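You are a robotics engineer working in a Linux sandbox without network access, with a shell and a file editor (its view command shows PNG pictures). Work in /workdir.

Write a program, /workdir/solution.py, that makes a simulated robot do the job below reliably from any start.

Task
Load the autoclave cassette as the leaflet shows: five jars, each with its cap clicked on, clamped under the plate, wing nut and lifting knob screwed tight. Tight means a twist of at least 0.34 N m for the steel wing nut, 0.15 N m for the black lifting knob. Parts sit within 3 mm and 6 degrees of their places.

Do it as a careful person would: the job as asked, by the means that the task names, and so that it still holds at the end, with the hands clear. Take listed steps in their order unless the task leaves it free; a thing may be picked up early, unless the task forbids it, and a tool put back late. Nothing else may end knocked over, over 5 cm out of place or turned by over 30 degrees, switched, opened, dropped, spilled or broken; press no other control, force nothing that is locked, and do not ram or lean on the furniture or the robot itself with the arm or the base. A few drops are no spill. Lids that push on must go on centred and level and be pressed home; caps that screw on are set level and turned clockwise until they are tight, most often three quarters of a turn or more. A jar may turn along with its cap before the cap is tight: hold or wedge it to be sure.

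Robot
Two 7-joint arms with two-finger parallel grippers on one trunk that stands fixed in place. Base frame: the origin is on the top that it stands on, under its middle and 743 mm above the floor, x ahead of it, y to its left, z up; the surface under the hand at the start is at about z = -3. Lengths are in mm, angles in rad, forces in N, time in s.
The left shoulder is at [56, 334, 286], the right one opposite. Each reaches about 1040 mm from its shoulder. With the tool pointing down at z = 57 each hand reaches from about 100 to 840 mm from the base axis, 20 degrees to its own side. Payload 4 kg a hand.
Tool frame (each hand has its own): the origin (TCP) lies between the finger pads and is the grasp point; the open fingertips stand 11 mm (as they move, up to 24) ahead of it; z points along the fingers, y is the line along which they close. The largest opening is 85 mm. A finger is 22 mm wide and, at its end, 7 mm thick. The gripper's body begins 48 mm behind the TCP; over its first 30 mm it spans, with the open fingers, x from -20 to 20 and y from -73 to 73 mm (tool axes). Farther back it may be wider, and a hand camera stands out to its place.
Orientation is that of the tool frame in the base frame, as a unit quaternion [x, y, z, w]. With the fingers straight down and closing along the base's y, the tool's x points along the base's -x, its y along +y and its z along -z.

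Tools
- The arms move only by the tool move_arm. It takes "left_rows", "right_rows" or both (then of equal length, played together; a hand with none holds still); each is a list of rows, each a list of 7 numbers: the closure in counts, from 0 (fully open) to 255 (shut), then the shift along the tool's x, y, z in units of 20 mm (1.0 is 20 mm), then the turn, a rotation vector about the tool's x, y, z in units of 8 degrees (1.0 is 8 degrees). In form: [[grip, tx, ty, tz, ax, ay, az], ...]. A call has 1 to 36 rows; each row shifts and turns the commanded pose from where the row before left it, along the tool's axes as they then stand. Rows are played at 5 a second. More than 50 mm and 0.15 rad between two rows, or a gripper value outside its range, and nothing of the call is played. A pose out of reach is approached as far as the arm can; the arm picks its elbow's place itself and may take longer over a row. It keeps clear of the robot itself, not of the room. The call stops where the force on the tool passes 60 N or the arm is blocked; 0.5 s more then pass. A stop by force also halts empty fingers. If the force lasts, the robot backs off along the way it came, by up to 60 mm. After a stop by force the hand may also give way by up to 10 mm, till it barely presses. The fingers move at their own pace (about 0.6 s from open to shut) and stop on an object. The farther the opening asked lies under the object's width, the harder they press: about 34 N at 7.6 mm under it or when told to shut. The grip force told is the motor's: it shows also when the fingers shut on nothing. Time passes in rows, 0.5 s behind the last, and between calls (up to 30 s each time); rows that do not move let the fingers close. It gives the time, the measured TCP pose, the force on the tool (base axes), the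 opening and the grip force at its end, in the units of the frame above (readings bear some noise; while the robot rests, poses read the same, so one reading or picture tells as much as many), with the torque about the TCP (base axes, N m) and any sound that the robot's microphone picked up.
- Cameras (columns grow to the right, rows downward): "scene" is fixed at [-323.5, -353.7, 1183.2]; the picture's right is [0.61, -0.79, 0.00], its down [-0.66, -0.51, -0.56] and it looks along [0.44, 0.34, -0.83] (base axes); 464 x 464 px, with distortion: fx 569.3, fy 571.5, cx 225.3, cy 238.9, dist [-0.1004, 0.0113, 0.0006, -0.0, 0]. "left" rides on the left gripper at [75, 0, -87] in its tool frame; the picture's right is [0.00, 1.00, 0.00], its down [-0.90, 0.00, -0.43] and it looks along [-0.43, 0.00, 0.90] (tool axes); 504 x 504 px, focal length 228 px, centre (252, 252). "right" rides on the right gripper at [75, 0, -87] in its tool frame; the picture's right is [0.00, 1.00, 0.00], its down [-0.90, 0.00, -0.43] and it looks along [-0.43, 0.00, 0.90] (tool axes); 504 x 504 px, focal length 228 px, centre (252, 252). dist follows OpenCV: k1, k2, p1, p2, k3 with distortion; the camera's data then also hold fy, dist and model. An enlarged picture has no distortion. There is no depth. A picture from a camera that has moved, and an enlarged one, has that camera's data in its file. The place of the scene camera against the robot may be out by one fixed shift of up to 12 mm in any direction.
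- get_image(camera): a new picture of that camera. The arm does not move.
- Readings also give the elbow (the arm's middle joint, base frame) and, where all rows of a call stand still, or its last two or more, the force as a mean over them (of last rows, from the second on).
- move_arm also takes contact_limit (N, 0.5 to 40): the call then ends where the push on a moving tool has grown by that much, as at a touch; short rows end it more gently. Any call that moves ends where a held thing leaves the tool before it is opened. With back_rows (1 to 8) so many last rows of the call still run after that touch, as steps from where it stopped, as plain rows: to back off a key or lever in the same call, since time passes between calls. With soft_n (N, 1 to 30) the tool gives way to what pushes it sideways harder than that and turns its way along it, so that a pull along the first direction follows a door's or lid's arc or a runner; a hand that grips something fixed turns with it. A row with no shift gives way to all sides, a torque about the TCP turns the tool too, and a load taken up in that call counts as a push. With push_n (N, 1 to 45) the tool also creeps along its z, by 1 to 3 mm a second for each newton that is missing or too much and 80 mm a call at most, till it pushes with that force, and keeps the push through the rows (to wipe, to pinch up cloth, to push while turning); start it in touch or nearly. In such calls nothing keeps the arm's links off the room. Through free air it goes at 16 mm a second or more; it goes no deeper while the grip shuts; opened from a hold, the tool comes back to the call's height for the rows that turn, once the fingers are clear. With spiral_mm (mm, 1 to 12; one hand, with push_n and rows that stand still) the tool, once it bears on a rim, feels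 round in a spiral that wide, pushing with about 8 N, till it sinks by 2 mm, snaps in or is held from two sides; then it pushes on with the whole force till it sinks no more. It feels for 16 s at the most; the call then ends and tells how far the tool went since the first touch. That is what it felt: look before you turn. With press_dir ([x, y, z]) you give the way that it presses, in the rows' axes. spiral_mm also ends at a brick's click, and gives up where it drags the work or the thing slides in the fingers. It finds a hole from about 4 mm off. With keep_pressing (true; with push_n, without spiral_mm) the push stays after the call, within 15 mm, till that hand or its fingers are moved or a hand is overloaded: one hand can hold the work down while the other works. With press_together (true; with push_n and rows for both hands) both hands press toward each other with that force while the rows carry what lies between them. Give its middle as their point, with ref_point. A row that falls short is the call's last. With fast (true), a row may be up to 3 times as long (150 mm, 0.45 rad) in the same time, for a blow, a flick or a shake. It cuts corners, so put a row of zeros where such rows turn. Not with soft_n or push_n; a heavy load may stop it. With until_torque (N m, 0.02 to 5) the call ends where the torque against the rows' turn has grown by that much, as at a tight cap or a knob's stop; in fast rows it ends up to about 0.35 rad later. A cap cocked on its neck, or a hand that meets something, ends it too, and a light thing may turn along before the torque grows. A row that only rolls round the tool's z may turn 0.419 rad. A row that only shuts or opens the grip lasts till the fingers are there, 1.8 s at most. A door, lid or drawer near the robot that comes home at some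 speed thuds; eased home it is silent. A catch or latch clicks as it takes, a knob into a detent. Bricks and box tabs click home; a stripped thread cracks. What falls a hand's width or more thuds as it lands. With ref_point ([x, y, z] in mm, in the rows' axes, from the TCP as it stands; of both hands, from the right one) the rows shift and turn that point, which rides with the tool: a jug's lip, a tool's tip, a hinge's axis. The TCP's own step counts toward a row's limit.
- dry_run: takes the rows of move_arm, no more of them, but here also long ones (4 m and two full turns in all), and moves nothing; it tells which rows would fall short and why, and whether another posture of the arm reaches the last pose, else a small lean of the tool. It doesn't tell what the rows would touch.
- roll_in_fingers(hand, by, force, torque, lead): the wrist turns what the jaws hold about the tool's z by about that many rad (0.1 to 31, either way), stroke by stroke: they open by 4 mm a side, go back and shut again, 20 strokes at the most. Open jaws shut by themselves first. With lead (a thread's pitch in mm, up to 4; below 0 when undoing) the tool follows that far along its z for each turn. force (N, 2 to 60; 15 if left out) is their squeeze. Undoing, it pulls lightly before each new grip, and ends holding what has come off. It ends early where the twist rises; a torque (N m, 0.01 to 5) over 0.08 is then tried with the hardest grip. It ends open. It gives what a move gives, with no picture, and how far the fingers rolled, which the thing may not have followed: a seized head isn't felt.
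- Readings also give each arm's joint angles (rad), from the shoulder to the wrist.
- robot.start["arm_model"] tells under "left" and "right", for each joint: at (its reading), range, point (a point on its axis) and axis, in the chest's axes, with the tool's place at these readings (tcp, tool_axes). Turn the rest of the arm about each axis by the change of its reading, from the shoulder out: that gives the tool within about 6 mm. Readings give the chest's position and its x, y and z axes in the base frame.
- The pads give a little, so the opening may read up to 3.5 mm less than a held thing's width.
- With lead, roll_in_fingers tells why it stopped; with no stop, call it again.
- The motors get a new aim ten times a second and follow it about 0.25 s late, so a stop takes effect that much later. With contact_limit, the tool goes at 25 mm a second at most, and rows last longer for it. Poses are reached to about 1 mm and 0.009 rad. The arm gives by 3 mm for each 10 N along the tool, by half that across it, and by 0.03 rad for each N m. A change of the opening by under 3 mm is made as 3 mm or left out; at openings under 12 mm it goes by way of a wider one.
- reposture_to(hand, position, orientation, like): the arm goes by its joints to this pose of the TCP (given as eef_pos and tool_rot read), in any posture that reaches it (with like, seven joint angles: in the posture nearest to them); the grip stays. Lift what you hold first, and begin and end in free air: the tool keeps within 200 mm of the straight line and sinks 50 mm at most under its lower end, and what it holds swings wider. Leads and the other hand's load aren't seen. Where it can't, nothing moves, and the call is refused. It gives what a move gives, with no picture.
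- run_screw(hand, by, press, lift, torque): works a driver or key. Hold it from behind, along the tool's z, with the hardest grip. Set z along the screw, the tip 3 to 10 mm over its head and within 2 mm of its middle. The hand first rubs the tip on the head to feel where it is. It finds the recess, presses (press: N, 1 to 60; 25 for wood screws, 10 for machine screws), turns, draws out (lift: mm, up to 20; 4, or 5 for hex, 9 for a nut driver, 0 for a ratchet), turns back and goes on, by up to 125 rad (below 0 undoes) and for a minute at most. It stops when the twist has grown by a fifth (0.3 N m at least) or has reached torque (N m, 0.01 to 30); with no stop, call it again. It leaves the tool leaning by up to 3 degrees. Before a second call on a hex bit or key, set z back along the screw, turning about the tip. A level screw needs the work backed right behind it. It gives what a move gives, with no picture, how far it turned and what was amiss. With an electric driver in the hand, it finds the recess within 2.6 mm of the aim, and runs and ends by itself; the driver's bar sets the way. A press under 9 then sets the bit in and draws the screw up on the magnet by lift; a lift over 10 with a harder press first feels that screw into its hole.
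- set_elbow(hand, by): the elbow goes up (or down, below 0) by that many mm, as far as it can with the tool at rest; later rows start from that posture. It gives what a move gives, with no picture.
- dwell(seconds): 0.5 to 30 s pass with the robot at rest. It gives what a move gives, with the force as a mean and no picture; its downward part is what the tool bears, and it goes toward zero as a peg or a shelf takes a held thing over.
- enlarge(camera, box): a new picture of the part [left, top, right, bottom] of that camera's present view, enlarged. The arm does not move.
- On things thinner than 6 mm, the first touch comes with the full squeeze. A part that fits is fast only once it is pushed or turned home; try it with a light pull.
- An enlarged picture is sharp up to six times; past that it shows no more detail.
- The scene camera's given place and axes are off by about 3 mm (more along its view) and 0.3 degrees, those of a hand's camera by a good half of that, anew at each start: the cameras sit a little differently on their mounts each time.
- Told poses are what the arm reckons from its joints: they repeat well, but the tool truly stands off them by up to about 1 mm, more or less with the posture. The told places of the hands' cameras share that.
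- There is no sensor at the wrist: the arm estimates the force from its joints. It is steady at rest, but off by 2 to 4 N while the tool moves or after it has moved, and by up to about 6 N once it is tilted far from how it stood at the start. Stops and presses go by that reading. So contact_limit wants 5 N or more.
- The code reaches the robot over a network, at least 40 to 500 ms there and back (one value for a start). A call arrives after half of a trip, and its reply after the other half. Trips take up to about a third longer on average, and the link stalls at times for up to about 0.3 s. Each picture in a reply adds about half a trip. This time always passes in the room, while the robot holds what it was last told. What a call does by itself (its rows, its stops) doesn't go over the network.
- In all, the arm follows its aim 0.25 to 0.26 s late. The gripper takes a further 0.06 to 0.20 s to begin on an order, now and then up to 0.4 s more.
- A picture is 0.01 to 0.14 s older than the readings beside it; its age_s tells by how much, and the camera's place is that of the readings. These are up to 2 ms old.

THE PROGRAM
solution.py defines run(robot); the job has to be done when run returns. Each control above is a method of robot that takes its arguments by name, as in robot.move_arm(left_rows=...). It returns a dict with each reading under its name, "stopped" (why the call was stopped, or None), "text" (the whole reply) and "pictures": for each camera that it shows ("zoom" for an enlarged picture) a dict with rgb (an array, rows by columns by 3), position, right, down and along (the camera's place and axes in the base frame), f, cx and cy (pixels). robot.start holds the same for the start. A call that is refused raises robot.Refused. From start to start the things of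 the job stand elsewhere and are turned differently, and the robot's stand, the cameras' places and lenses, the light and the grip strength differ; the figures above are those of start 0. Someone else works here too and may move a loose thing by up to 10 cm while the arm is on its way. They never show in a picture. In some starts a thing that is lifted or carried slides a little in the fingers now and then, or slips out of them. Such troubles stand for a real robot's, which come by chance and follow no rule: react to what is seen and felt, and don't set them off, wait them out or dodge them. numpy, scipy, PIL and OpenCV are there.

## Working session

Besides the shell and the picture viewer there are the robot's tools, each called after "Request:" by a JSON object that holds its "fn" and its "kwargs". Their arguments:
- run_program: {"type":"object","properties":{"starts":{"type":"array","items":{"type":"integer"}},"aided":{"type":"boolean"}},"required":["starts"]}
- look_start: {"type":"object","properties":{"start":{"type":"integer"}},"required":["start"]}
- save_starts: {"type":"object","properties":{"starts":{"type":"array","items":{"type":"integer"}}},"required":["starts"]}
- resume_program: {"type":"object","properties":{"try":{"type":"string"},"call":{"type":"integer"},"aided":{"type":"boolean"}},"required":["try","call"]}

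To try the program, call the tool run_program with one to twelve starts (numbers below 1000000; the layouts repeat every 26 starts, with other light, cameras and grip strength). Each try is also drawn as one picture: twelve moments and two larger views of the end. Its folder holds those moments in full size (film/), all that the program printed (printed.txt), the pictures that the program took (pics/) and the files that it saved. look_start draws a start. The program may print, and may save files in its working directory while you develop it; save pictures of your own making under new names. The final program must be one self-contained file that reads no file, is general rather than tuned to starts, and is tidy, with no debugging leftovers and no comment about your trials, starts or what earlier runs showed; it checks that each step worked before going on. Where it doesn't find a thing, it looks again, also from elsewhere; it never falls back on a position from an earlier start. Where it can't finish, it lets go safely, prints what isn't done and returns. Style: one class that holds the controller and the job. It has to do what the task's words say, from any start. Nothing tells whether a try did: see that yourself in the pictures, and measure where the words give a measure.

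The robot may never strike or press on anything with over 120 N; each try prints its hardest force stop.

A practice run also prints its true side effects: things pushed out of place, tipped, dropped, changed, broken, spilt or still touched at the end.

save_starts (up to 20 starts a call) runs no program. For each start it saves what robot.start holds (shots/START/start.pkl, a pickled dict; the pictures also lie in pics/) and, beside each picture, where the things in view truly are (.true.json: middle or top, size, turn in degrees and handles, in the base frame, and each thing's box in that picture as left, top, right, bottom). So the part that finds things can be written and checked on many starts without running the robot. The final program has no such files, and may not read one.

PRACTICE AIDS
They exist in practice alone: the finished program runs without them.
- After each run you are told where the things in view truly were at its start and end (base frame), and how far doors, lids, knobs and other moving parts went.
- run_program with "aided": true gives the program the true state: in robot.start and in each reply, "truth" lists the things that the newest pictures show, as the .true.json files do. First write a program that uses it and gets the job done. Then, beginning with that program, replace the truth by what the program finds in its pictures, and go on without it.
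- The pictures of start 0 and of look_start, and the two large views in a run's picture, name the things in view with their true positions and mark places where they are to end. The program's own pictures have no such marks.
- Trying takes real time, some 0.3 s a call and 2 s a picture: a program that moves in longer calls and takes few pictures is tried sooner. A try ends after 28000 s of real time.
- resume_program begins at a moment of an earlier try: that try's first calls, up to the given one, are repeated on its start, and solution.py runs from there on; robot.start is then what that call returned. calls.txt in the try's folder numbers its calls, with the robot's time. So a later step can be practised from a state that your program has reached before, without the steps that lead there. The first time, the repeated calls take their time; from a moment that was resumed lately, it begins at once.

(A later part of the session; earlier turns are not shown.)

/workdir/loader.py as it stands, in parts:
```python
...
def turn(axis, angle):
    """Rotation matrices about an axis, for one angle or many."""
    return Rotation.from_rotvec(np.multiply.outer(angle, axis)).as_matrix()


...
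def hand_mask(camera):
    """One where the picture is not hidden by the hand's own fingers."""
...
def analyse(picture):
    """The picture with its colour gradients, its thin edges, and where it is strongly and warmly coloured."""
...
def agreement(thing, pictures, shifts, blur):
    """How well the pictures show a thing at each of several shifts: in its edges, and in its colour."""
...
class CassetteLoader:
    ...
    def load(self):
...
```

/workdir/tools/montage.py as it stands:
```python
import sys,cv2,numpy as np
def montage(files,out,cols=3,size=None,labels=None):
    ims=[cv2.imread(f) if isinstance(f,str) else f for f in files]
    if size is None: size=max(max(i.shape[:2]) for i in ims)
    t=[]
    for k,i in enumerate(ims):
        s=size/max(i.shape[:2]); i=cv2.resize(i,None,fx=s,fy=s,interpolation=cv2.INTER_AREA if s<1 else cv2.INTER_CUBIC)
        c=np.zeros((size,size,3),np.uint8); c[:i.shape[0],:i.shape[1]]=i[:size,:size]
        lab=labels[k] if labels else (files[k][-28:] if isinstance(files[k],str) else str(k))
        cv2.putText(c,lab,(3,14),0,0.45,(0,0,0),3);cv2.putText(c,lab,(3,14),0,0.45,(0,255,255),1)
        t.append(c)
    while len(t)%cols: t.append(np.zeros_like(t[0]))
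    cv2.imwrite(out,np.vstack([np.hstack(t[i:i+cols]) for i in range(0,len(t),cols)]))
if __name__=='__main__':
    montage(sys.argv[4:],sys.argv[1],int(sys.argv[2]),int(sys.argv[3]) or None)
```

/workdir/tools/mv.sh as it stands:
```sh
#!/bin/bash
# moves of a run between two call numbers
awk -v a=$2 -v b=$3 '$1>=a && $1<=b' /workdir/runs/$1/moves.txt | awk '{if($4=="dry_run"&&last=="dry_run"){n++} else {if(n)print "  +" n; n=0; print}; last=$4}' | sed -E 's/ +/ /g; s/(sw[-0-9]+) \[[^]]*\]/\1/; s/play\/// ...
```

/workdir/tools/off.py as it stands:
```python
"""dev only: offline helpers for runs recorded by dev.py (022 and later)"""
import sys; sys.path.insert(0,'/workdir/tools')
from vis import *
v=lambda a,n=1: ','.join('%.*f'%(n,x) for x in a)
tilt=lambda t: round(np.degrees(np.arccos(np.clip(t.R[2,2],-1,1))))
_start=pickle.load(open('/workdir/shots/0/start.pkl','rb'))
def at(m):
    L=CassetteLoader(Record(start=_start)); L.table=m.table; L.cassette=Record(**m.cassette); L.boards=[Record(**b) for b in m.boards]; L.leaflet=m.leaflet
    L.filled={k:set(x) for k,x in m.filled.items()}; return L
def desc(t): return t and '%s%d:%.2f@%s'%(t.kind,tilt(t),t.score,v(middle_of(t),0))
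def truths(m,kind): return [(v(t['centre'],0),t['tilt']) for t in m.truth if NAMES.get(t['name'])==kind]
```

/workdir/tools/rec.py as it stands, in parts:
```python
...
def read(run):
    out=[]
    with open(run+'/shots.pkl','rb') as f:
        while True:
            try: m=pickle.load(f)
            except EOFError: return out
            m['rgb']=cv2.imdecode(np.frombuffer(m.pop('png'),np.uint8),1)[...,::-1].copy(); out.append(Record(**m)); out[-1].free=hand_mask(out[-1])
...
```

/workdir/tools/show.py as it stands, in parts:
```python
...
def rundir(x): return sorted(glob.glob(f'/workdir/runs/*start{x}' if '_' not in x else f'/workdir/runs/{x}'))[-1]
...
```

```bash
cd /workdir && tools/mv.sh 028_start52 603 668; grep -E " t(9[3-9][0-9]|10[0-9][0-9])" runs/028_start52/stops.txt | cut -c1-260
```

```text
603 t907.2 r 4 lower/caught [ 208.5 -236.9 42. ] tilt38 d277 b-11 roll-39 sw11 [0.0, 0.7, 0.3, 2.4, -0.8, 0.8, 0.2]
604 t908.8 r 4 pick/pick [ 236.1 -270.5 98.3] tilt38 d317 b-16 roll-34 sw13 [0.0, 0.5, 0.4, 2.3, -0.6, 1.0, 0.0]
607 t912.1 r 8 follow/travel [ 276.3 -313.8 83.9] tilt26 d321 b27 roll-66 sw22 [1.0, 0.5, 0.7, 2.3, -0.0, 0.7, -0.9]
608 t913.8 r set_elbow 0 raise_elbow/follow/travel [ 276.1 -313.8 84. ] tilt26 d320 b27 roll-66 sw11 [0.7, 0.5, 0.4, 2.2, 0.1, 0.7, -1.1]
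609 t916.5 r 9 follow/travel [ 397.7 -218.8 70.6] tilt52 d267 b62 roll-92 sw52 [1.7, 1.1, 1.0, 2.4, 0.3, -0.0, -2.0]
610 t922.1 r set_elbow 0 raise_elbow/follow/travel [ 397.7 -218.9 70.5] tilt52 d267 b62 roll-92 sw52 [1.7, 1.1, 1.0, 2.4, 0.3, -0.0, -1.9]
611 t926.0 r 15 lower/set_down [ 397. -219.1 39.1] tilt52 d270 b62 roll-92 sw53 [1.7, 1.2, 1.0, 2.4, 0.3, -0.1, -2.0]
612 t927.2 r 1 jaws/release [ 396.9 -219.1 39.1] tilt52 d270 b62 roll-92 sw53 [1.7, 1.2, 1.0, 2.4, 0.2, -0.1, -2.0]
613 t932.2 r 4 shift/release [ 394. -216.1 42.6] tilt52 d270 b62 roll-92 sw50 [1.7, 1.2, 0.9, 2.4, -0.0, -0.1, -1.7]
615 t935.0 r 6 follow/park [ 388.6 -274.5 247.4] tilt31 d325 b36 roll-56 sw16 [2.4, 0.1, 2.0, 2.2, 0.4, 0.6, -1.0]
616 t937.5 r 6 follow/park [ 381.5 -361.3 495.6] tilt0 d612 b-6 roll1 sw1 [2.4, -0.0, 2.5, 1.2, 0.0, 1.8, 0.0]
617 t938.9 r 3 shift/rise [ 381.4 -361.2 496.5] tilt0 d613 b-6 roll0 sw1 [2.4, -0.0, 2.5, 1.2, 0.0, 1.8, 0.0]
619 t947.5 r 3 reposture/park [ 379.8 -359.4 495.7] tilt0 d611 b-5 roll0 sw-2 [2.1, -0.0, 2.1, 1.2, 0.0, 1.8, 0.0]
621 t955.4 r 3 reposture/park [ 379.1 -359.5 495.5] tilt0 d610 b-5 roll-0 sw-1 [2.0, -0.0, 2.1, 1.2, 0.0, 1.8, 0.0]
623 t963.3 r 3 reposture/park [ 379.6 -359.7 496. ] tilt0 d611 b-5 roll-0 sw-2 [2.0, -0.0, 2.1, 1.2, 0.0, 1.8, -0.0]
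625 t966.3 r 10 follow/travel [ 353.2 -267.7 139.5] tilt0 d341 b12 roll23 sw-19 [2.5, -0.3, 2.1, 2.2, 0.4, 0.7, -0.0]
626 t967.7 r set_elbow 0 raise_elbow/follow/travel [ 353.3 -266.8 139.1] tilt0 d341 b12 roll23 sw-13 [2.6, -0.3, 2.3, 2.2, 0.3, 0.7, 0.0]
630 t971.3 r 8 follow/park [ 380.5 -360.3 495.1] tilt0 d610 b-5 roll-0 sw0 [2.2, -0.0, 2.3, 1.2, 0.0, 1.8, 0.0]
631 t972.6 r 3 shift/rise [ 380.2 -359.9 497. ] tilt0 d612 b-5 roll-0 sw0 [2.2, -0.0, 2.3, 1.2, 0.0, 1.8, 0.0]
633 t980.9 r 3 reposture/park [ 379.8 -360.1 495.9] tilt0 d612 b-5 roll-0 sw-2 [2.1, -0.0, 2.1, 1.2, 0.0, 1.8, 0.0]
635 t988.8 r 3 reposture/park [ 380. -359.8 496.3] tilt0 d612 b-5 roll-0 sw-2 [2.1, -0.0, 2.1, 1.2, 0.0, 1.8, -0.0]
637 t996.7 r 3 reposture/park [ 379.7 -360.4 496.1] tilt0 d612 b-5 roll0 sw-2 [2.0, -0.0, 2.1, 1.2, 0.0, 1.8, -0.0]
639 t1000.6 r 11 follow/travel [ 411.5 -225.7 115.4] tilt0 d392 b17 roll18 sw-25 [2.7, -0.5, 2.2, 2.0, 0.6, 0.7, -0.2]
640 t1002.2 r set_elbow 0 raise_elbow/follow/travel [ 411.6 -225.6 115.6] tilt0 d392 b17 roll19 sw-16 [2.9, -0.4, 2.5, 2.0, 0.4, 0.7, -0.0]
643 t1005.9 r 9 follow/park [ 379.3 -362.3 495.2] tilt0 d610 b-6 roll1 sw-0 [2.1, -0.0, 2.2, 1.2, 0.0, 1.8, 0.0]
644 t1007.2 r 3 shift/rise [ 379.5 -362.5 496.3] tilt0 d611 b-6 roll1 sw-0 [2.1, -0.0, 2.2, 1.2, 0.0, 1.8, 0.0]
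646 t1015.2 r 3 reposture/park [ 380.8 -360.5 496.3] tilt0 d611 b-5 roll0 sw-1 [2.1, -0.0, 2.2, 1.2, 0.0, 1.8, 0.0]
648 t1023.2 r 3 reposture/park [ 380.1 -360.1 495.7] tilt0 d611 b-6 roll1 sw-2 [2.0, -0.0, 2.1, 1.2, 0.0, 1.8, 0.0]
650 t1031.0 r 3 reposture/park [ 379.9 -359.9 495.9] tilt0 d610 b-5 roll-0 sw-1 [2.1, -0.0, 2.2, 1.2, 0.0, 1.8, 0.0]
652 t1034.3 r 11 follow/travel [ 407.1 -226.9 115. ] tilt0 d390 b16 roll19 sw-24 [2.7, -0.5, 2.2, 2.0, 0.5, 0.7, -0.2]
653 t1035.9 r set_elbow 0 raise_elbow/follow/travel [ 407.4 -227.2 115.2] tilt0 d390 b16 roll19 sw-14 [2.9, -0.4, 2.5, 2.0, 0.3, 0.7, -0.0]
654 t1039.8 r 16 lower/grip [ 407.6 -227.6 45. ] tilt0 d371 b16 roll19 sw-26 [2.8, -0.7, 2.4, 2.1, 0.8, 0.6, -0.4]
655 t1041.2 r 1 jaws/grip [ 407.6 -227.7 45.1] tilt0 d371 b16 roll19 sw-26 [2.8, -0.7, 2.4, 2.1, 0.8, 0.6, -0.4]
656 t1042.1 r 1 jaws/grip [ 407.6 -227.6 45.1] tilt0 d371 b16 roll19 sw-26 [2.8, -0.7, 2.4, 2.1, 0.8, 0.6, -0.4]
657 t1043.7 r 4 lower/caught [ 407. -227.6 54.8] tilt0 d372 b16 roll19 sw-27 [2.8, -0.6, 2.3, 2.1, 0.8, 0.6, -0.4]
658 t1045.3 r 4 pick/pick [ 407.7 -227. 126. ] tilt0 d393 b17 roll19 sw-28 [2.6, -0.5, 2.1, 2.0, 0.6, 0.8, -0.2]
660 t1048.1 r 9 follow/park [ 379. -359.6 497.2] tilt0 d612 b-6 roll0 sw-4 [1.9, -0.0, 1.9, 1.2, 0.0, 1.8, -0.0]
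661 t1049.4 r 3 shift/rise [ 379.1 -360. 497.6] tilt0 d613 b-6 roll0 sw-5 [1.9, -0.0, 1.9, 1.2, 0.0, 1.9, -0.0]
663 t1053.1 r 9 follow/travel [ 381.7 -205.3 350.4] tilt0 d509 b21 roll45 sw-16 [2.3, -0.2, 1.7, 1.6, 0.2, 1.4, 0.5]
664 t1056.0 r 11 follow/travel [383.9 -51.1 202.4] tilt0 d485 b41 roll97 sw-45 [3.0, -0.7, 1.8, 1.7, 0.7, 1.2, 1.0]
665 t1057.2 r set_elbow 0 raise_elbow/follow/travel [383.8 -51.2 202.7] tilt1 d486 b41 roll97 sw-42 [3.0, -0.6, 1.8, 1.7, 0.7, 1.2, 1.0]
668 t1059.5 r 7 deliver/insert_knob [364.6 -34. 203.1] tilt0 d481 b44 roll94 sw-57 [3.0, -0.8, 1.6, 1.7, 0.8, 1.3, 0.8]
  t932 r ['play', 'shift', 'release'] [394.0, -216.1, 42.6] [-2.6, -1.8, 0.7] stopped in row 3 (right hand): the arm was blocked (arm near the robot's body); the commanded pose is now the measured one  
  t1060 r ['play', 'deliver', 'insert_knob'] [364.6, -34.0, 203.1] [-0.1, -1.6, -0.8]   ['right hand out of reach, approached as far as the arm can']
  t1087 r ['play', 'lower', 'set_down'] [430.1, -108.6, 36.9] [-0.3, -0.9, 1.2] stopped in row 14 (right hand)  
```

```bash
cd /workdir && grep -H "pop" runs/02[0-7]*/stops.txt | cut -c6-150; grep -h -E "(nut|knob) turns" runs/02[4-7]*/log.txt | cut -c1-150; grep -h -E " t(70[0-9]|7[1-9][0-9]|86[0-9]) " runs/028_start63/stops.txt | cut -c1-140; grep -E "snap" runs/028_start57/stops.txt | tail -2 | cut -c1-140
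```

```text
021_start30/stops.txt:  t681 l ['roll', 'seat_nut', 'fit'] [333.8, 74.4, 136.7] [-1.3, 1.7, 3.0]  pop, pop 
021_start30/stops.txt:  t684 l ['roll', 'seat_nut', 'fit'] [333.9, 74.4, 136.6] [-0.8, 0.4, 3.1]  pop 
021_start30/stops.txt:  t685 l ['roll', 'seat_nut', 'fit'] [333.9, 74.3, 136.5] [0.2, 0.6, 3.1]  snap, pop 
021_start30/stops.txt:  t687 l ['roll', 'seat_nut', 'fit'] [333.5, 74.2, 136.5] [2.6, 1.2, 4.3]  pop, snap 
t1043 #843 nut turns 6.15 sd 0.06,0.09 0.06 28:0.16 22:-0.02 22:-0.07 29:-0.09 29:-0.14 29:0.12 25:0.15 20:0.01 22:0.27 13:0.42 8:0.52 8:0.69
t755 #520 nut turns 6.18 sd 0.06,0.09 0.06 3:-0.09 29:0.00 29:-0.05 29:-0.11 29:-0.03 29:0.05 29:0.13 24:0.21 18:0.32 10:0.42 8:0.58 8:0.64
t699 #541 nut turns 6.11 sd 0.10,0.09 0.06 29:0.09 27:-0.06 2:-0.06 29:-0.06 29:0.04 29:-0.05 29:0.02 29:-0.04 29:0.15 23:0.33 9:0.49 8:0.58
t759 #550 nut turns 6.22 sd 0.10,0.09 0.07 29:0.01 29:-0.03 29:-0.09 29:-0.03 29:0.02 29:0.19 20:0.08 20:0.26 14:0.38 8:0.47 8:0.54 8:0.53
t1030 #777 knob turns 4.89 sd 0.13,0.09 0.09 14:-0.12 14:-0.08 14:-0.10 14:-0.14 14:-0.05 14:-0.21 14:-0.02 14:-0.01 14:0.11 11:0.15 8:0.09 8:0.66
t826 #709 nut turns 9.00 sd 0.09,0.12 0.07 8:0.23 17:0.42 8:0.30 8:0.39 8:0.37 8:0.28 8:0.31 11:0.30 11:0.36 8:0.21 8:0.25 2:0.48
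t1029 #679 nut turns 6.21 sd 0.07,0.10 0.05 29:0.03 29:0.07 28:0.18 20:0.11 20:0.08 10:0.22 18:0.24 16:0.28 13:-0.06 13:0.38 8:0.48 8:0.62
t1378 #914 knob turns 4.85 sd 0.08,0.09 0.06 14:-0.11 14:-0.04 14:-0.02 14:0.01 14:-0.00 14:0.00 14:0.03 14:-0.06 14:-0.08 14:-0.17 14:0.04 14:0.78
t682 #544 nut turns 6.13 sd 0.08,0.09 0.07 29:-0.03 29:0.07 29:-0.03 29:-0.01 29:-0.08 29:-0.01 29:-0.02 29:0.13 1:0.07 24:0.24 16:0.50 8:0.63
t951 #779 knob turns 4.87 sd 0.07,0.10 0.06 14:0.05 14:0.04 14:-0.06 14:-0.06 14:0.09 12:0.03 2:-0.06 14:-0.02 14:-0.06 14:0.00 14:0.10 11:1.41
t735 #511 nut turns 6.57 sd 0.07,0.09 0.06 8:0.25 8:0.17 15:0.32 10:0.50 8:0.50 8:0.25 8:0.34 8:0.43 0:0.52 8:0.49 8:0.30 8:0.73
t1056 #755 knob turns 4.91 sd 0.06,0.10 0.05 14:-0.12 14:-0.06 14:-0.05 14:-0.02 14:-0.13 14:0.04 14:0.02 14:0.13 9:0.11 9:0.06 11:0.49 8:0.62
t851 #638 nut turns 6.18 sd 0.06,0.09 0.06 11:0.04 25:-0.08 29:0.01 29:-0.05 29:-0.05 29:-0.03 29:0.10 4:0.15 23:0.18 20:0.28 13:0.46 8:0.59
t1108 #848 knob turns 4.87 sd 0.06,0.10 0.05 14:-0.04 14:-0.11 14:-0.04 14:-0.02 14:-0.06 14:-0.14 14:-0.05 14:0.02 14:-0.09 14:-0.12 14:0.08 13:0.64
t863 #763 nut turns 6.21 sd 0.05 25:-0.04 13:-0.02 25:0.23 17:0.35 8:0.44 8:0.49 8:0.54 8:0.55
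t1137 #1022 knob turns 4.99 sd 0.06 6:0.26 6:0.20 6:0.19 6:0.19 6:0.19 6:0.20 6:0.27 6:0.32
t790 #545 nut turns 6.24 sd 0.06 25:-0.11 20:0.05 25:0.26 14:0.19 14:0.25 16:0.43 8:0.50 8:0.67
t1098 #785 knob turns 4.87 sd 0.05 6:-0.07 5:-0.03 6:0.07 6:-0.01 6:0.04 6:0.14 6:0.10 6:0.57
  t792 r ['play', 'lower', 'set_down'] [375.3, -214.2, 26.9] [-1.6, -3.2, 0.9] stopped in row 14 (right hand)  
  t1092 l ['play', 'steady', 'steady'] [363.8, 153.9, 109.7] [-1.3, 5.2, 24.5]  snap 
  t1281 l ['play', 'shift', 'rise'] [363.5, 153.1, 129.0] [-0.5, 0.8, 0.4]  snap, snap 
```

```bash
cd /workdir && python3 - <<'E'
import sys; sys.path.insert(0,'tools')
from off import *
S=read(rundir('028_start55'))
print([(i,m.tag,round(m.t)) for i,m in enumerate(S) if 570<m.t<600])
E
ls runs/028_start55/film
```

```text
[(135, 'pick nut', 578), (136, 'pick nut', 578), (137, 'pick nut', 580), (138, 'around', 590), (139, 'around', 590), (140, 'around', 593), (141, 'around', 593), (142, 'pick nut', 596), (143, 'pick nut', 596), (144, 'pick nut', 598)]
00_0s.png
01_23s.png
02_62s.png
03_87s.png
04_162s.png
05_209s.png
06_290s.png
07_362s.png
08_496s.png
09_611s.png
10_795s.png
11_868s.png
```

```bash
cd /workdir && python3 - <<'E'
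import sys; sys.path.insert(0,'tools')
from off import *
from montage import montage
S=read(rundir('028_start55'))
montage([S[i].rgb[...,::-1].copy() for i in (135,137)]+[cv2.imread('runs/028_start55/film/10_795s.png')],'out/m1.png',3,440,['a','b','c'])
E
grep -E "^47[1-3] " runs/028_start55/moves.txt; grep -n "lower', 'grip" runs/028_start55/stops.txt | cut -c1-120 | head -20
```

```text
471 t581.6 r move_arm 3 play/follow/travel [ 357.6 -349.3   96. ] tilt10 d343 b-13 roll-59 sw4 [227.2, -343.9, 672.0] [-0.049, 0.405, 0.225, 2.218, -0.382, 0.663, -0.674]
472 t583.6 r move_arm 17 play/lower/grip [ 356.4 -347.1   78. ] tilt9 d334 b-12 roll-60 sw4 [241.8, -345.1, 665.0] [-0.052, 0.447, 0.204, 2.248, -0.417, 0.586, -0.649]
473 t584.4 r move_arm 1 play/grip/grip [ 357.3 -350.7   97.3] tilt10 d343 b-13 roll-59 sw4 [225.1, -343.9, 672.9] [-0.051, 0.4, 0.227, 2.22, -0.386, 0.663, -0.668]
17:  t584 r ['play', 'lower', 'grip'] [356.4, -347.1, 78.0] [1.6, -0.8, -1.3] stopped in row 7 (right hand):  
18:  t602 r ['play', 'lower', 'grip'] [357.7, -347.0, 78.3] [0.8, -0.3, 0.1] stopped in row 6 (right hand):  
19:  t620 r ['play', 'lower', 'grip'] [357.8, -347.3, 78.6] [-0.3, -0.1, -0.5] stopped in row 7 (right hand):  
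20:  t639 r ['play', 'lower', 'grip'] [357.1, -347.0, 78.5] [0.5, -0.1, 0.8] stopped in row 6 (right hand):  
21:  t657 r ['play', 'lower', 'grip'] [357.2, -346.6, 78.3] [-0.2, -1.0, -0.1] stopped in row 6 (right hand):  
22:  t676 r ['play', 'lower', 'grip'] [357.1, -346.5, 78.7] [0.1, 0.1, -0.7] stopped in row 6 (right hand):  
23:  t695 r ['play', 'lower', 'grip'] [357.5, -346.5, 78.2] [0.4, 0.5, 0.3] stopped in row 7 (right hand):  
24:  t713 r ['play', 'lower', 'grip'] [357.9, -346.8, 77.7] [-0.5, 0.5, -0.9] stopped in row 7 (right hand):  
25:  t732 r ['play', 'lower', 'grip'] [357.0, -346.1, 78.9] [-0.4, 1.1, -1.9] stopped in row 6 (right hand):  
26:  t750 r ['play', 'lower', 'grip'] [357.5, -346.7, 79.0] [1.4, 0.3, -0.9] stopped in row 6 (right hand):  
27:  t768 r ['play', 'lower', 'grip'] [357.4, -347.3, 78.6] [0.4, 0.8, -0.5] stopped in row 6 (right hand):  
28:  t786 r ['play', 'lower', 'grip'] [356.7, -346.4, 79.2] [0.6, 0.8, 0.0] stopped in row 6 (right hand):  
29:  t805 r ['play', 'lower', 'grip'] [357.2, -346.8, 78.1] [0.6, 0.2, 0.2] stopped in row 6 (right hand):  
30:  t823 r ['play', 'lower', 'grip'] [357.3, -346.0, 78.5] [0.7, -0.2, 0.9] stopped in row 6 (right hand):  
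31:  t842 r ['play', 'lower', 'grip'] [357.3, -346.8, 77.5] [0.8, -1.6, -0.8] stopped in row 7 (right hand):  
32:  t860 r ['play', 'lower', 'grip'] [357.6, -347.1, 78.8] [0.0, -0.1, -2.0] stopped in row 6 (right hand):  
```

View /workdir/out/m1.png

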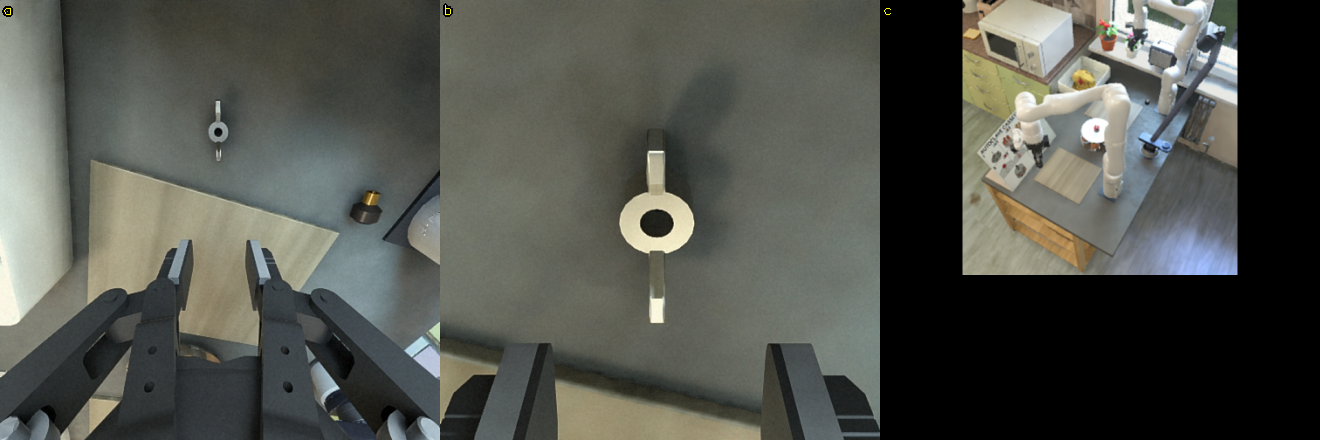

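```bash
cd /workdir && python3 - <<'E'
import json,glob,numpy as np
for n in list(range(0,26))+[27]:
    T={}
    for f in glob.glob(f'shots/{n}/**/*.true.json',recursive=True):
        d=json.load(open(f)); d=d if isinstance(d,list) else d.get('things',d)
        for t in d: T.setdefault(t['name'],t)
    if n==0: print(list(T)); print(T.get('pink balsam'), T.get('radio'),T.get('red geranium'))
    if 'pink balsam' not in T or 'steel cassette base' not in T: print(n,'-'); continue
    yaw=lambda t:t.get('yaw',t.get('turn'))
    a=np.radians(yaw(T['pink balsam'])-90); R=np.array([[np.cos(a),-np.sin(a)],[np.sin(a),np.cos(a)]])
    c=lambda k: np.array(T[k]['centre'][:2])
    P=c('pink balsam')
    rel=lambda k: ('%4d,%4d/%3d'%(*((c(k)-P)@R),(yaw(T[k])-np.degrees(a)+45)%90-45)) if k in T else ' '*13
    print('%2d yaw%4d'%(n,np.degrees(a)),'base %4d,%4d'%tuple(-P@R),*[k[-6:]+' '+rel(k) for k in ('steel cassette base','cassette leaflet','paste jar board','cassette parts board')], min([int(((c(k)-P)@R)[1]) for k in ('red buffer ring','steel wing nut','black lifting knob') if k in T]+[999]))
E
```

```text
['steel cassette base', 'squash paste jar', 'clamping plate', 'red buffer ring', 'gold press-on cap', 'steel wing nut', 'black lifting knob', 'paste jar board']
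None None None
0 -
1 -
2 -
3 -
4 -
5 -
6 -
7 -
8 -
9 -
10 -
11 -
12 -
13 -
14 -
15 -
16 -
17 -
18 -
19 -
20 -
21 -
22 -
23 -
24 -
25 -
27 -
```

```bash
cd /workdir && python3 - <<'E'
import sys; sys.path.insert(0,'tools')
from off import *
from montage import montage
ims=[];
for r in ('028_start55','028_start61','028_start52'):
    S=read(rundir(r))
    W=[m for m in S if m.tag=='survey' and m.hand=='right' and m.whole]
    ims+=[m.rgb[...,::-1].copy() for m in W[-2:]]
montage(ims[0::2]+ims[1::2],'out/m1.png',3,420,list('abcdef'))
E
```

```text
(no output)
```

View /workdir/out/m1.png

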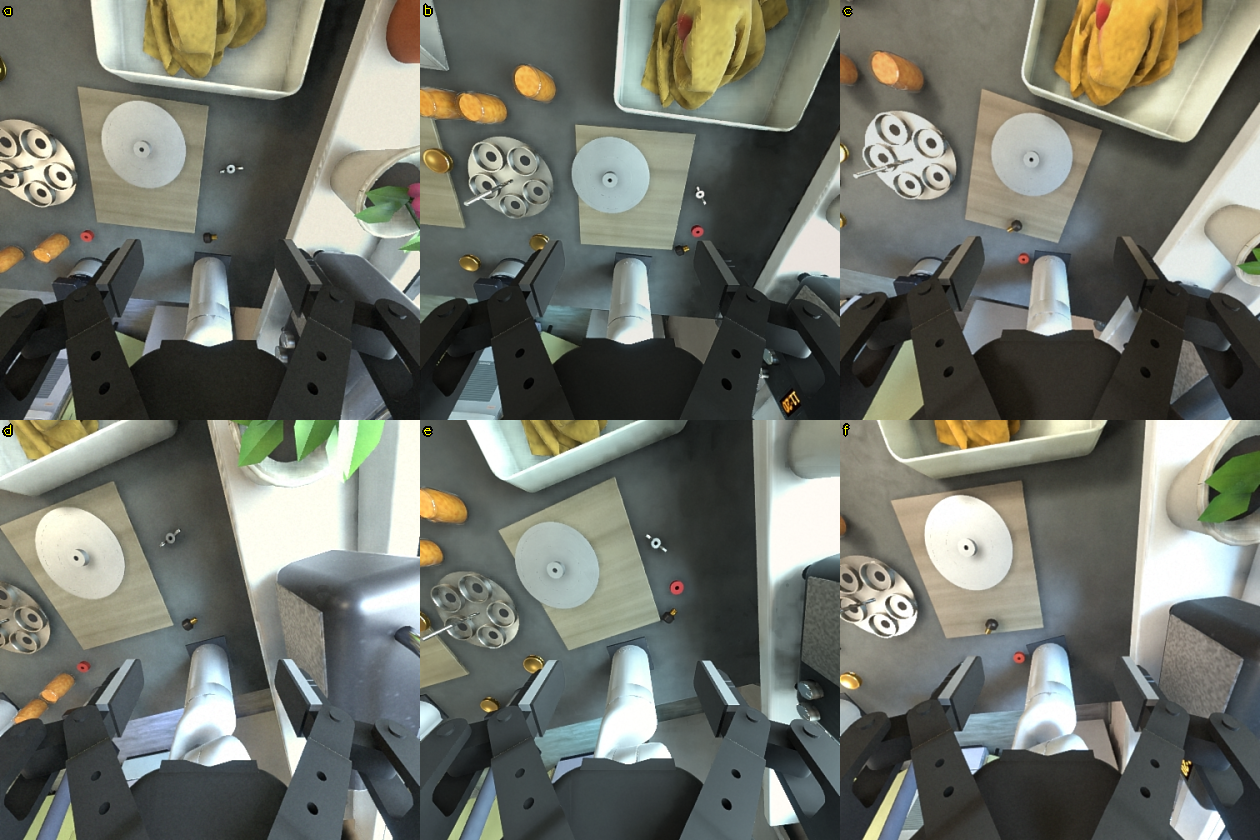

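```bash
cd /workdir && cat > tools/t_sill.py <<'E'
import sys; sys.path.insert(0,'tools')
from off import *
import glob,os
seen=set()
for d in sorted(glob.glob('runs/02[2-9]_start*')):
    n=int(d.split('start')[1])%26
    if n in seen or not os.path.exists(d+'/shots.pkl'): continue
    S=[]
    with open(d+'/shots.pkl','rb') as f:
        try:
            for i in range(60): S.append(pickle.load(f))
        except EOFError: pass
    T={}
    for m in S:
        for t in m['truth']: T.setdefault(t['name'],t)
    if 'pink balsam' not in T or S[-1]['leaflet'] is None or S[0]['t']>50: continue
    if not seen:
        for k in T:
            if k not in NAMES: print(k,{a:b for a,b in T[k].items() if a in('centre','size','top','yaw')})
    seen.add(n)
    a=np.radians(T['pink balsam']['yaw']-90); R=turn(UP,a); c=lambda k:np.array(T[k]['centre']); P=c('pink balsam')*[1,1,0]+S[-1]['table']*UP
    rel=lambda k: ('%4d,%4d/%3d'%(*((c(k)-P)@R)[:2],(T[k]['yaw']-np.degrees(a)+45)%90-45)) if k in T else ' '*13
    W=[]
    for m in S:
        if m['tag']=='survey' and m['hand']=='right' and m['whole']:
            m=dict(m); m['rgb']=cv2.imdecode(np.frombuffer(m.pop('png'),np.uint8),1)[...,::-1].copy(); m=Record(**m); m.free=hand_mask(m); W.append(analyse(m))
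    g=Record(kind='sill',p=P+R@(0,60,150),R=R,shape=Record(profile=[],circles=[],warm=-1,lines=[[(-250,0,0),(-50,0,0),(150,0,0)]]))
    ys,zs=np.mgrid[-40:41:2,-50:51:2]; sh=np.c_[0*ys.ravel(),ys.ravel(),zs.ravel()]
    sc=agreement(g,W[-4:],sh@R.T,1.5)[0]; out=[]
    for _ in range(2):
        i=sc.argmax(); out.append('%d,%d:%.2f'%(60+sh[i,1],150+sh[i,2],sc[i])); sc[np.linalg.norm(sh-sh[i],axis=1)<12]=0
    print('%2d yaw%4d'%(n,np.degrees(a)),'base %4d,%4d'%tuple((-P@R)[:2]),*[k[-4:]+' '+rel(k) for k in ('steel cassette base','cassette leaflet','radio')], min([int(((c(k)-P)@R)[1]) for k in ('red buffer ring','steel wing nut','black lifting knob') if k in T]+[999]),*out)
E
python3 tools/t_sill.py
```

```text
steel cassette base {'centre': [334.0, 74.0, 64.0], 'size': [184.0, 184.0, 142.0], 'yaw': -77.0}
cassette parts board {'centre': [400.0, -243.0, -3.0], 'size': [245.0, 290.0, 8.0], 'yaw': -76.0}
paste jar board {'centre': [287.0, 305.0, -3.0], 'size': [245.0, 290.0, 8.0], 'yaw': -77.0}
pink balsam {'centre': [549.0, -528.0, 229.0], 'size': [109.0, 126.0, 172.0], 'yaw': 103.0}
radio volume knob {'centre': [246.0, -563.0, 199.0]}
kitchen window handle {'centre': [200.0, -641.0, 539.0]}
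cassette leaflet {'centre': [562.0, 403.0, 125.0], 'size': [420.0, 193.0, 265.0], 'yaw': -77.0}
 4 yaw  13 base -416, 637 base  -74, 634/  0 flet  222, 904/  0 adio               356 56,124:0.93 74,172:0.65
 1 yaw  -9 base -448, 618 base  -67, 596/  1 flet  210, 885/ -3 adio               160 54,122:0.91 96,182:0.85
12 yaw   5 base -426, 524 base  -57, 628/ -6 flet  211, 900/  1 adio -251, -17/  0 277 56,124:0.93 54,146:0.74
17 yaw  -8 base -397, 470 base  -76, 599/ -5 flet  201, 883/ -1 adio               275 56,122:0.95 62,156:0.86
 6 yaw   1 base -400, 633 base  -81, 610/  0 flet  218, 887/  2 adio               484 56,124:0.91 80,170:0.84
 8 yaw   3 base -445, 545 base  -74, 604/  0 flet  216, 906/  1 adio               279 56,124:0.92 54,150:0.79
16 yaw   1 base -436, 647 base  -73, 605/  0 flet  227, 879/  1 adio               179 52,120:0.92 84,172:0.89
22 yaw  -3 base -399, 490 base  -81, 598/  1 flet  222, 903/  0 adio               231 54,122:0.94 58,152:0.75
25 yaw   0 base -377, 641 base -101, 615/  6 flet  211, 900/  2 adio               232 56,124:0.90 86,176:0.79
 0 yaw -10 base -425, 526 base -102, 583/ -3 flet  220, 892/  0 adio               290 54,122:0.93 70,160:0.85
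 2 yaw   2 base -420, 566 base  -65, 575/ -1 flet  212, 906/  0 adio -250, -20/  0 284 54,122:0.92 66,162:0.86
 3 yaw   1 base -393, 504 base  -90, 587/  5 flet  216, 899/  1 adio -252, -20/  0 160 54,122:0.92 58,154:0.76
 5 yaw   1 base -443, 527 base  -80, 591/-10 flet  215, 906/  0 adio -251, -18/  0 166 56,122:0.93 62,156:0.82
 9 yaw   1 base -358, 643 base  -70, 606/  0 flet  220, 905/  0 adio               158 56,124:0.93 84,174:0.83
10 yaw  -1 base -396, 597 base  -65, 607/  0 flet  224, 904/  0 adio -251, -17/  0 333 56,124:0.90 78,172:0.79
11 yaw   5 base -427, 649 base  -47, 600/ -1 flet  203, 901/ -4 adio               247 58,126:0.91 84,176:0.87
```

```bash
cd /workdir && ls runs/021_start30; grep -n -i -E "nut|twist|roll" runs/021_start30/log.txt runs/021_start30/printed.txt 2>/dev/null | tail -8 | cut -c1-600; cat > tools/t_tub.py <<'E'
import sys; sys.path.insert(0,'tools')
from off import *
import glob,os
seen=set()
for d in sorted(glob.glob('runs/02[2-9]_start*')):
    n=int(d.split('start')[1])%26
    if n in seen or not os.path.exists(d+'/shots.pkl'): continue
    S=[]
    with open(d+'/shots.pkl','rb') as f:
        try:
            for i in range(60): S.append(pickle.load(f))
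        except EOFError: pass
    T={}
    for m in S:
        for t in m['truth']: T.setdefault(t['name'],t)
    if 'pink balsam' not in T or S[-1]['leaflet'] is None or S[0]['t']>50: continue
    seen.add(n)
    a=np.radians(T['pink balsam']['yaw']-90); R=turn(UP,a); c=lambda k:np.array(T[k]['centre']); P=c('pink balsam')*[1,1,0]+S[-1]['table']*UP
    W=[]
    for m in S:
        if m['tag']=='survey' and m['hand']=='right' and m['whole']:
            m=dict(m); m['rgb']=cv2.imdecode(np.frombuffer(m.pop('png'),np.uint8),1)[...,::-1].copy(); m=Record(**m); m.free=hand_mask(m); W.append(analyse(m))
    out=[]
    for ax,p0,line in ((0,(150,280,110),[(0,-100,0),(0,100,0)]),(1,(220,420,110),[(-40,0,0),(60,0,0)])):
        g=Record(kind='sill',p=P+R@p0,R=R,shape=Record(profile=[],circles=[],warm=-1,lines=[line]))
        ys,zs=np.mgrid[-90:91:2,-40:41:3]; sh=np.c_[0*ys.ravel(),0*ys.ravel(),zs.ravel()]; sh[:,ax]=ys.ravel()
        sc=agreement(g,W[-4:],sh@R.T,1.5)[0]
        for _ in range(1):
            i=sc.argmax(); out.append('%d,%d:%.2f'%(p0[ax]+sh[i,ax],110+sh[i,2],sc[i])); sc[np.linalg.norm(sh-sh[i],axis=1)<12]=0
    print(n,*out,'leaflet foot',v((S[-1]['leaflet'].p-P)@R,0))
E
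python3 tools/t_tub.py
```

```text
calls.txt
film
film.png
log.txt
moves.txt
pics
printed.txt
shots.pkl
solution.py
states
stops.txt
runs/021_start30/log.txt:49:nut 12 8 [0.21 0.11] 0.19 17.6
runs/021_start30/log.txt:50:nut 12 8 [0.4  0.24] 0.35 17.6
runs/021_start30/log.txt:51:nut 12 20 [0.41 0.14] 0.3 17.3
runs/021_start30/log.txt:52:nut 12 20 [0.28 0.15] 0.25 17.3
runs/021_start30/log.txt:53:nut 12 20 [0.43 0.44] 0.46 17.3
runs/021_start30/log.txt:54:nut 12 11 [0.54 0.55] 0.57 17.3
runs/021_start30/log.txt:55:nut 12 8 [0.84 0.67] 0.78 17.6
runs/021_start30/log.txt:65:826.8 {'stopped': None, 't': 826.8, 'fingers rolled': 15.359, 'strokes': 6, 'pictures': {}} [334.1  74.3 175.8]
4 96,124:0.91 380,82:0.92 leaflet foot 126,904,3
1 82,148:0.90 382,79:0.91 leaflet foot 114,891,2
12 90,97:0.88 378,70:0.92 leaflet foot 115,898,3
17 98,79:0.92 384,82:0.94 leaflet foot 106,886,2
6 98,82:0.88 376,70:0.92 leaflet foot 122,886,1
8 96,85:0.91 396,124:0.92 leaflet foot 121,906,3
16 88,115:0.93 370,70:0.92 leaflet foot 132,880,3
22 96,85:0.92 380,82:0.93 leaflet foot 125,905,3
25 96,82:0.87 386,88:0.90 leaflet foot 115,896,3
0 92,85:0.91 384,85:0.92 leaflet foot 125,893,3
2 92,85:0.94 376,70:0.92 leaflet foot 116,904,3
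3 96,82:0.92 382,76:0.92 leaflet foot 121,898,3
5 96,85:0.92 378,70:0.92 leaflet foot 121,906,3
9 98,82:0.89 384,88:0.94 leaflet foot 124,905,2
10 98,85:0.91 372,70:0.93 leaflet foot 129,905,3
11 100,82:0.88 402,121:0.92 leaflet foot 106,906,1
```

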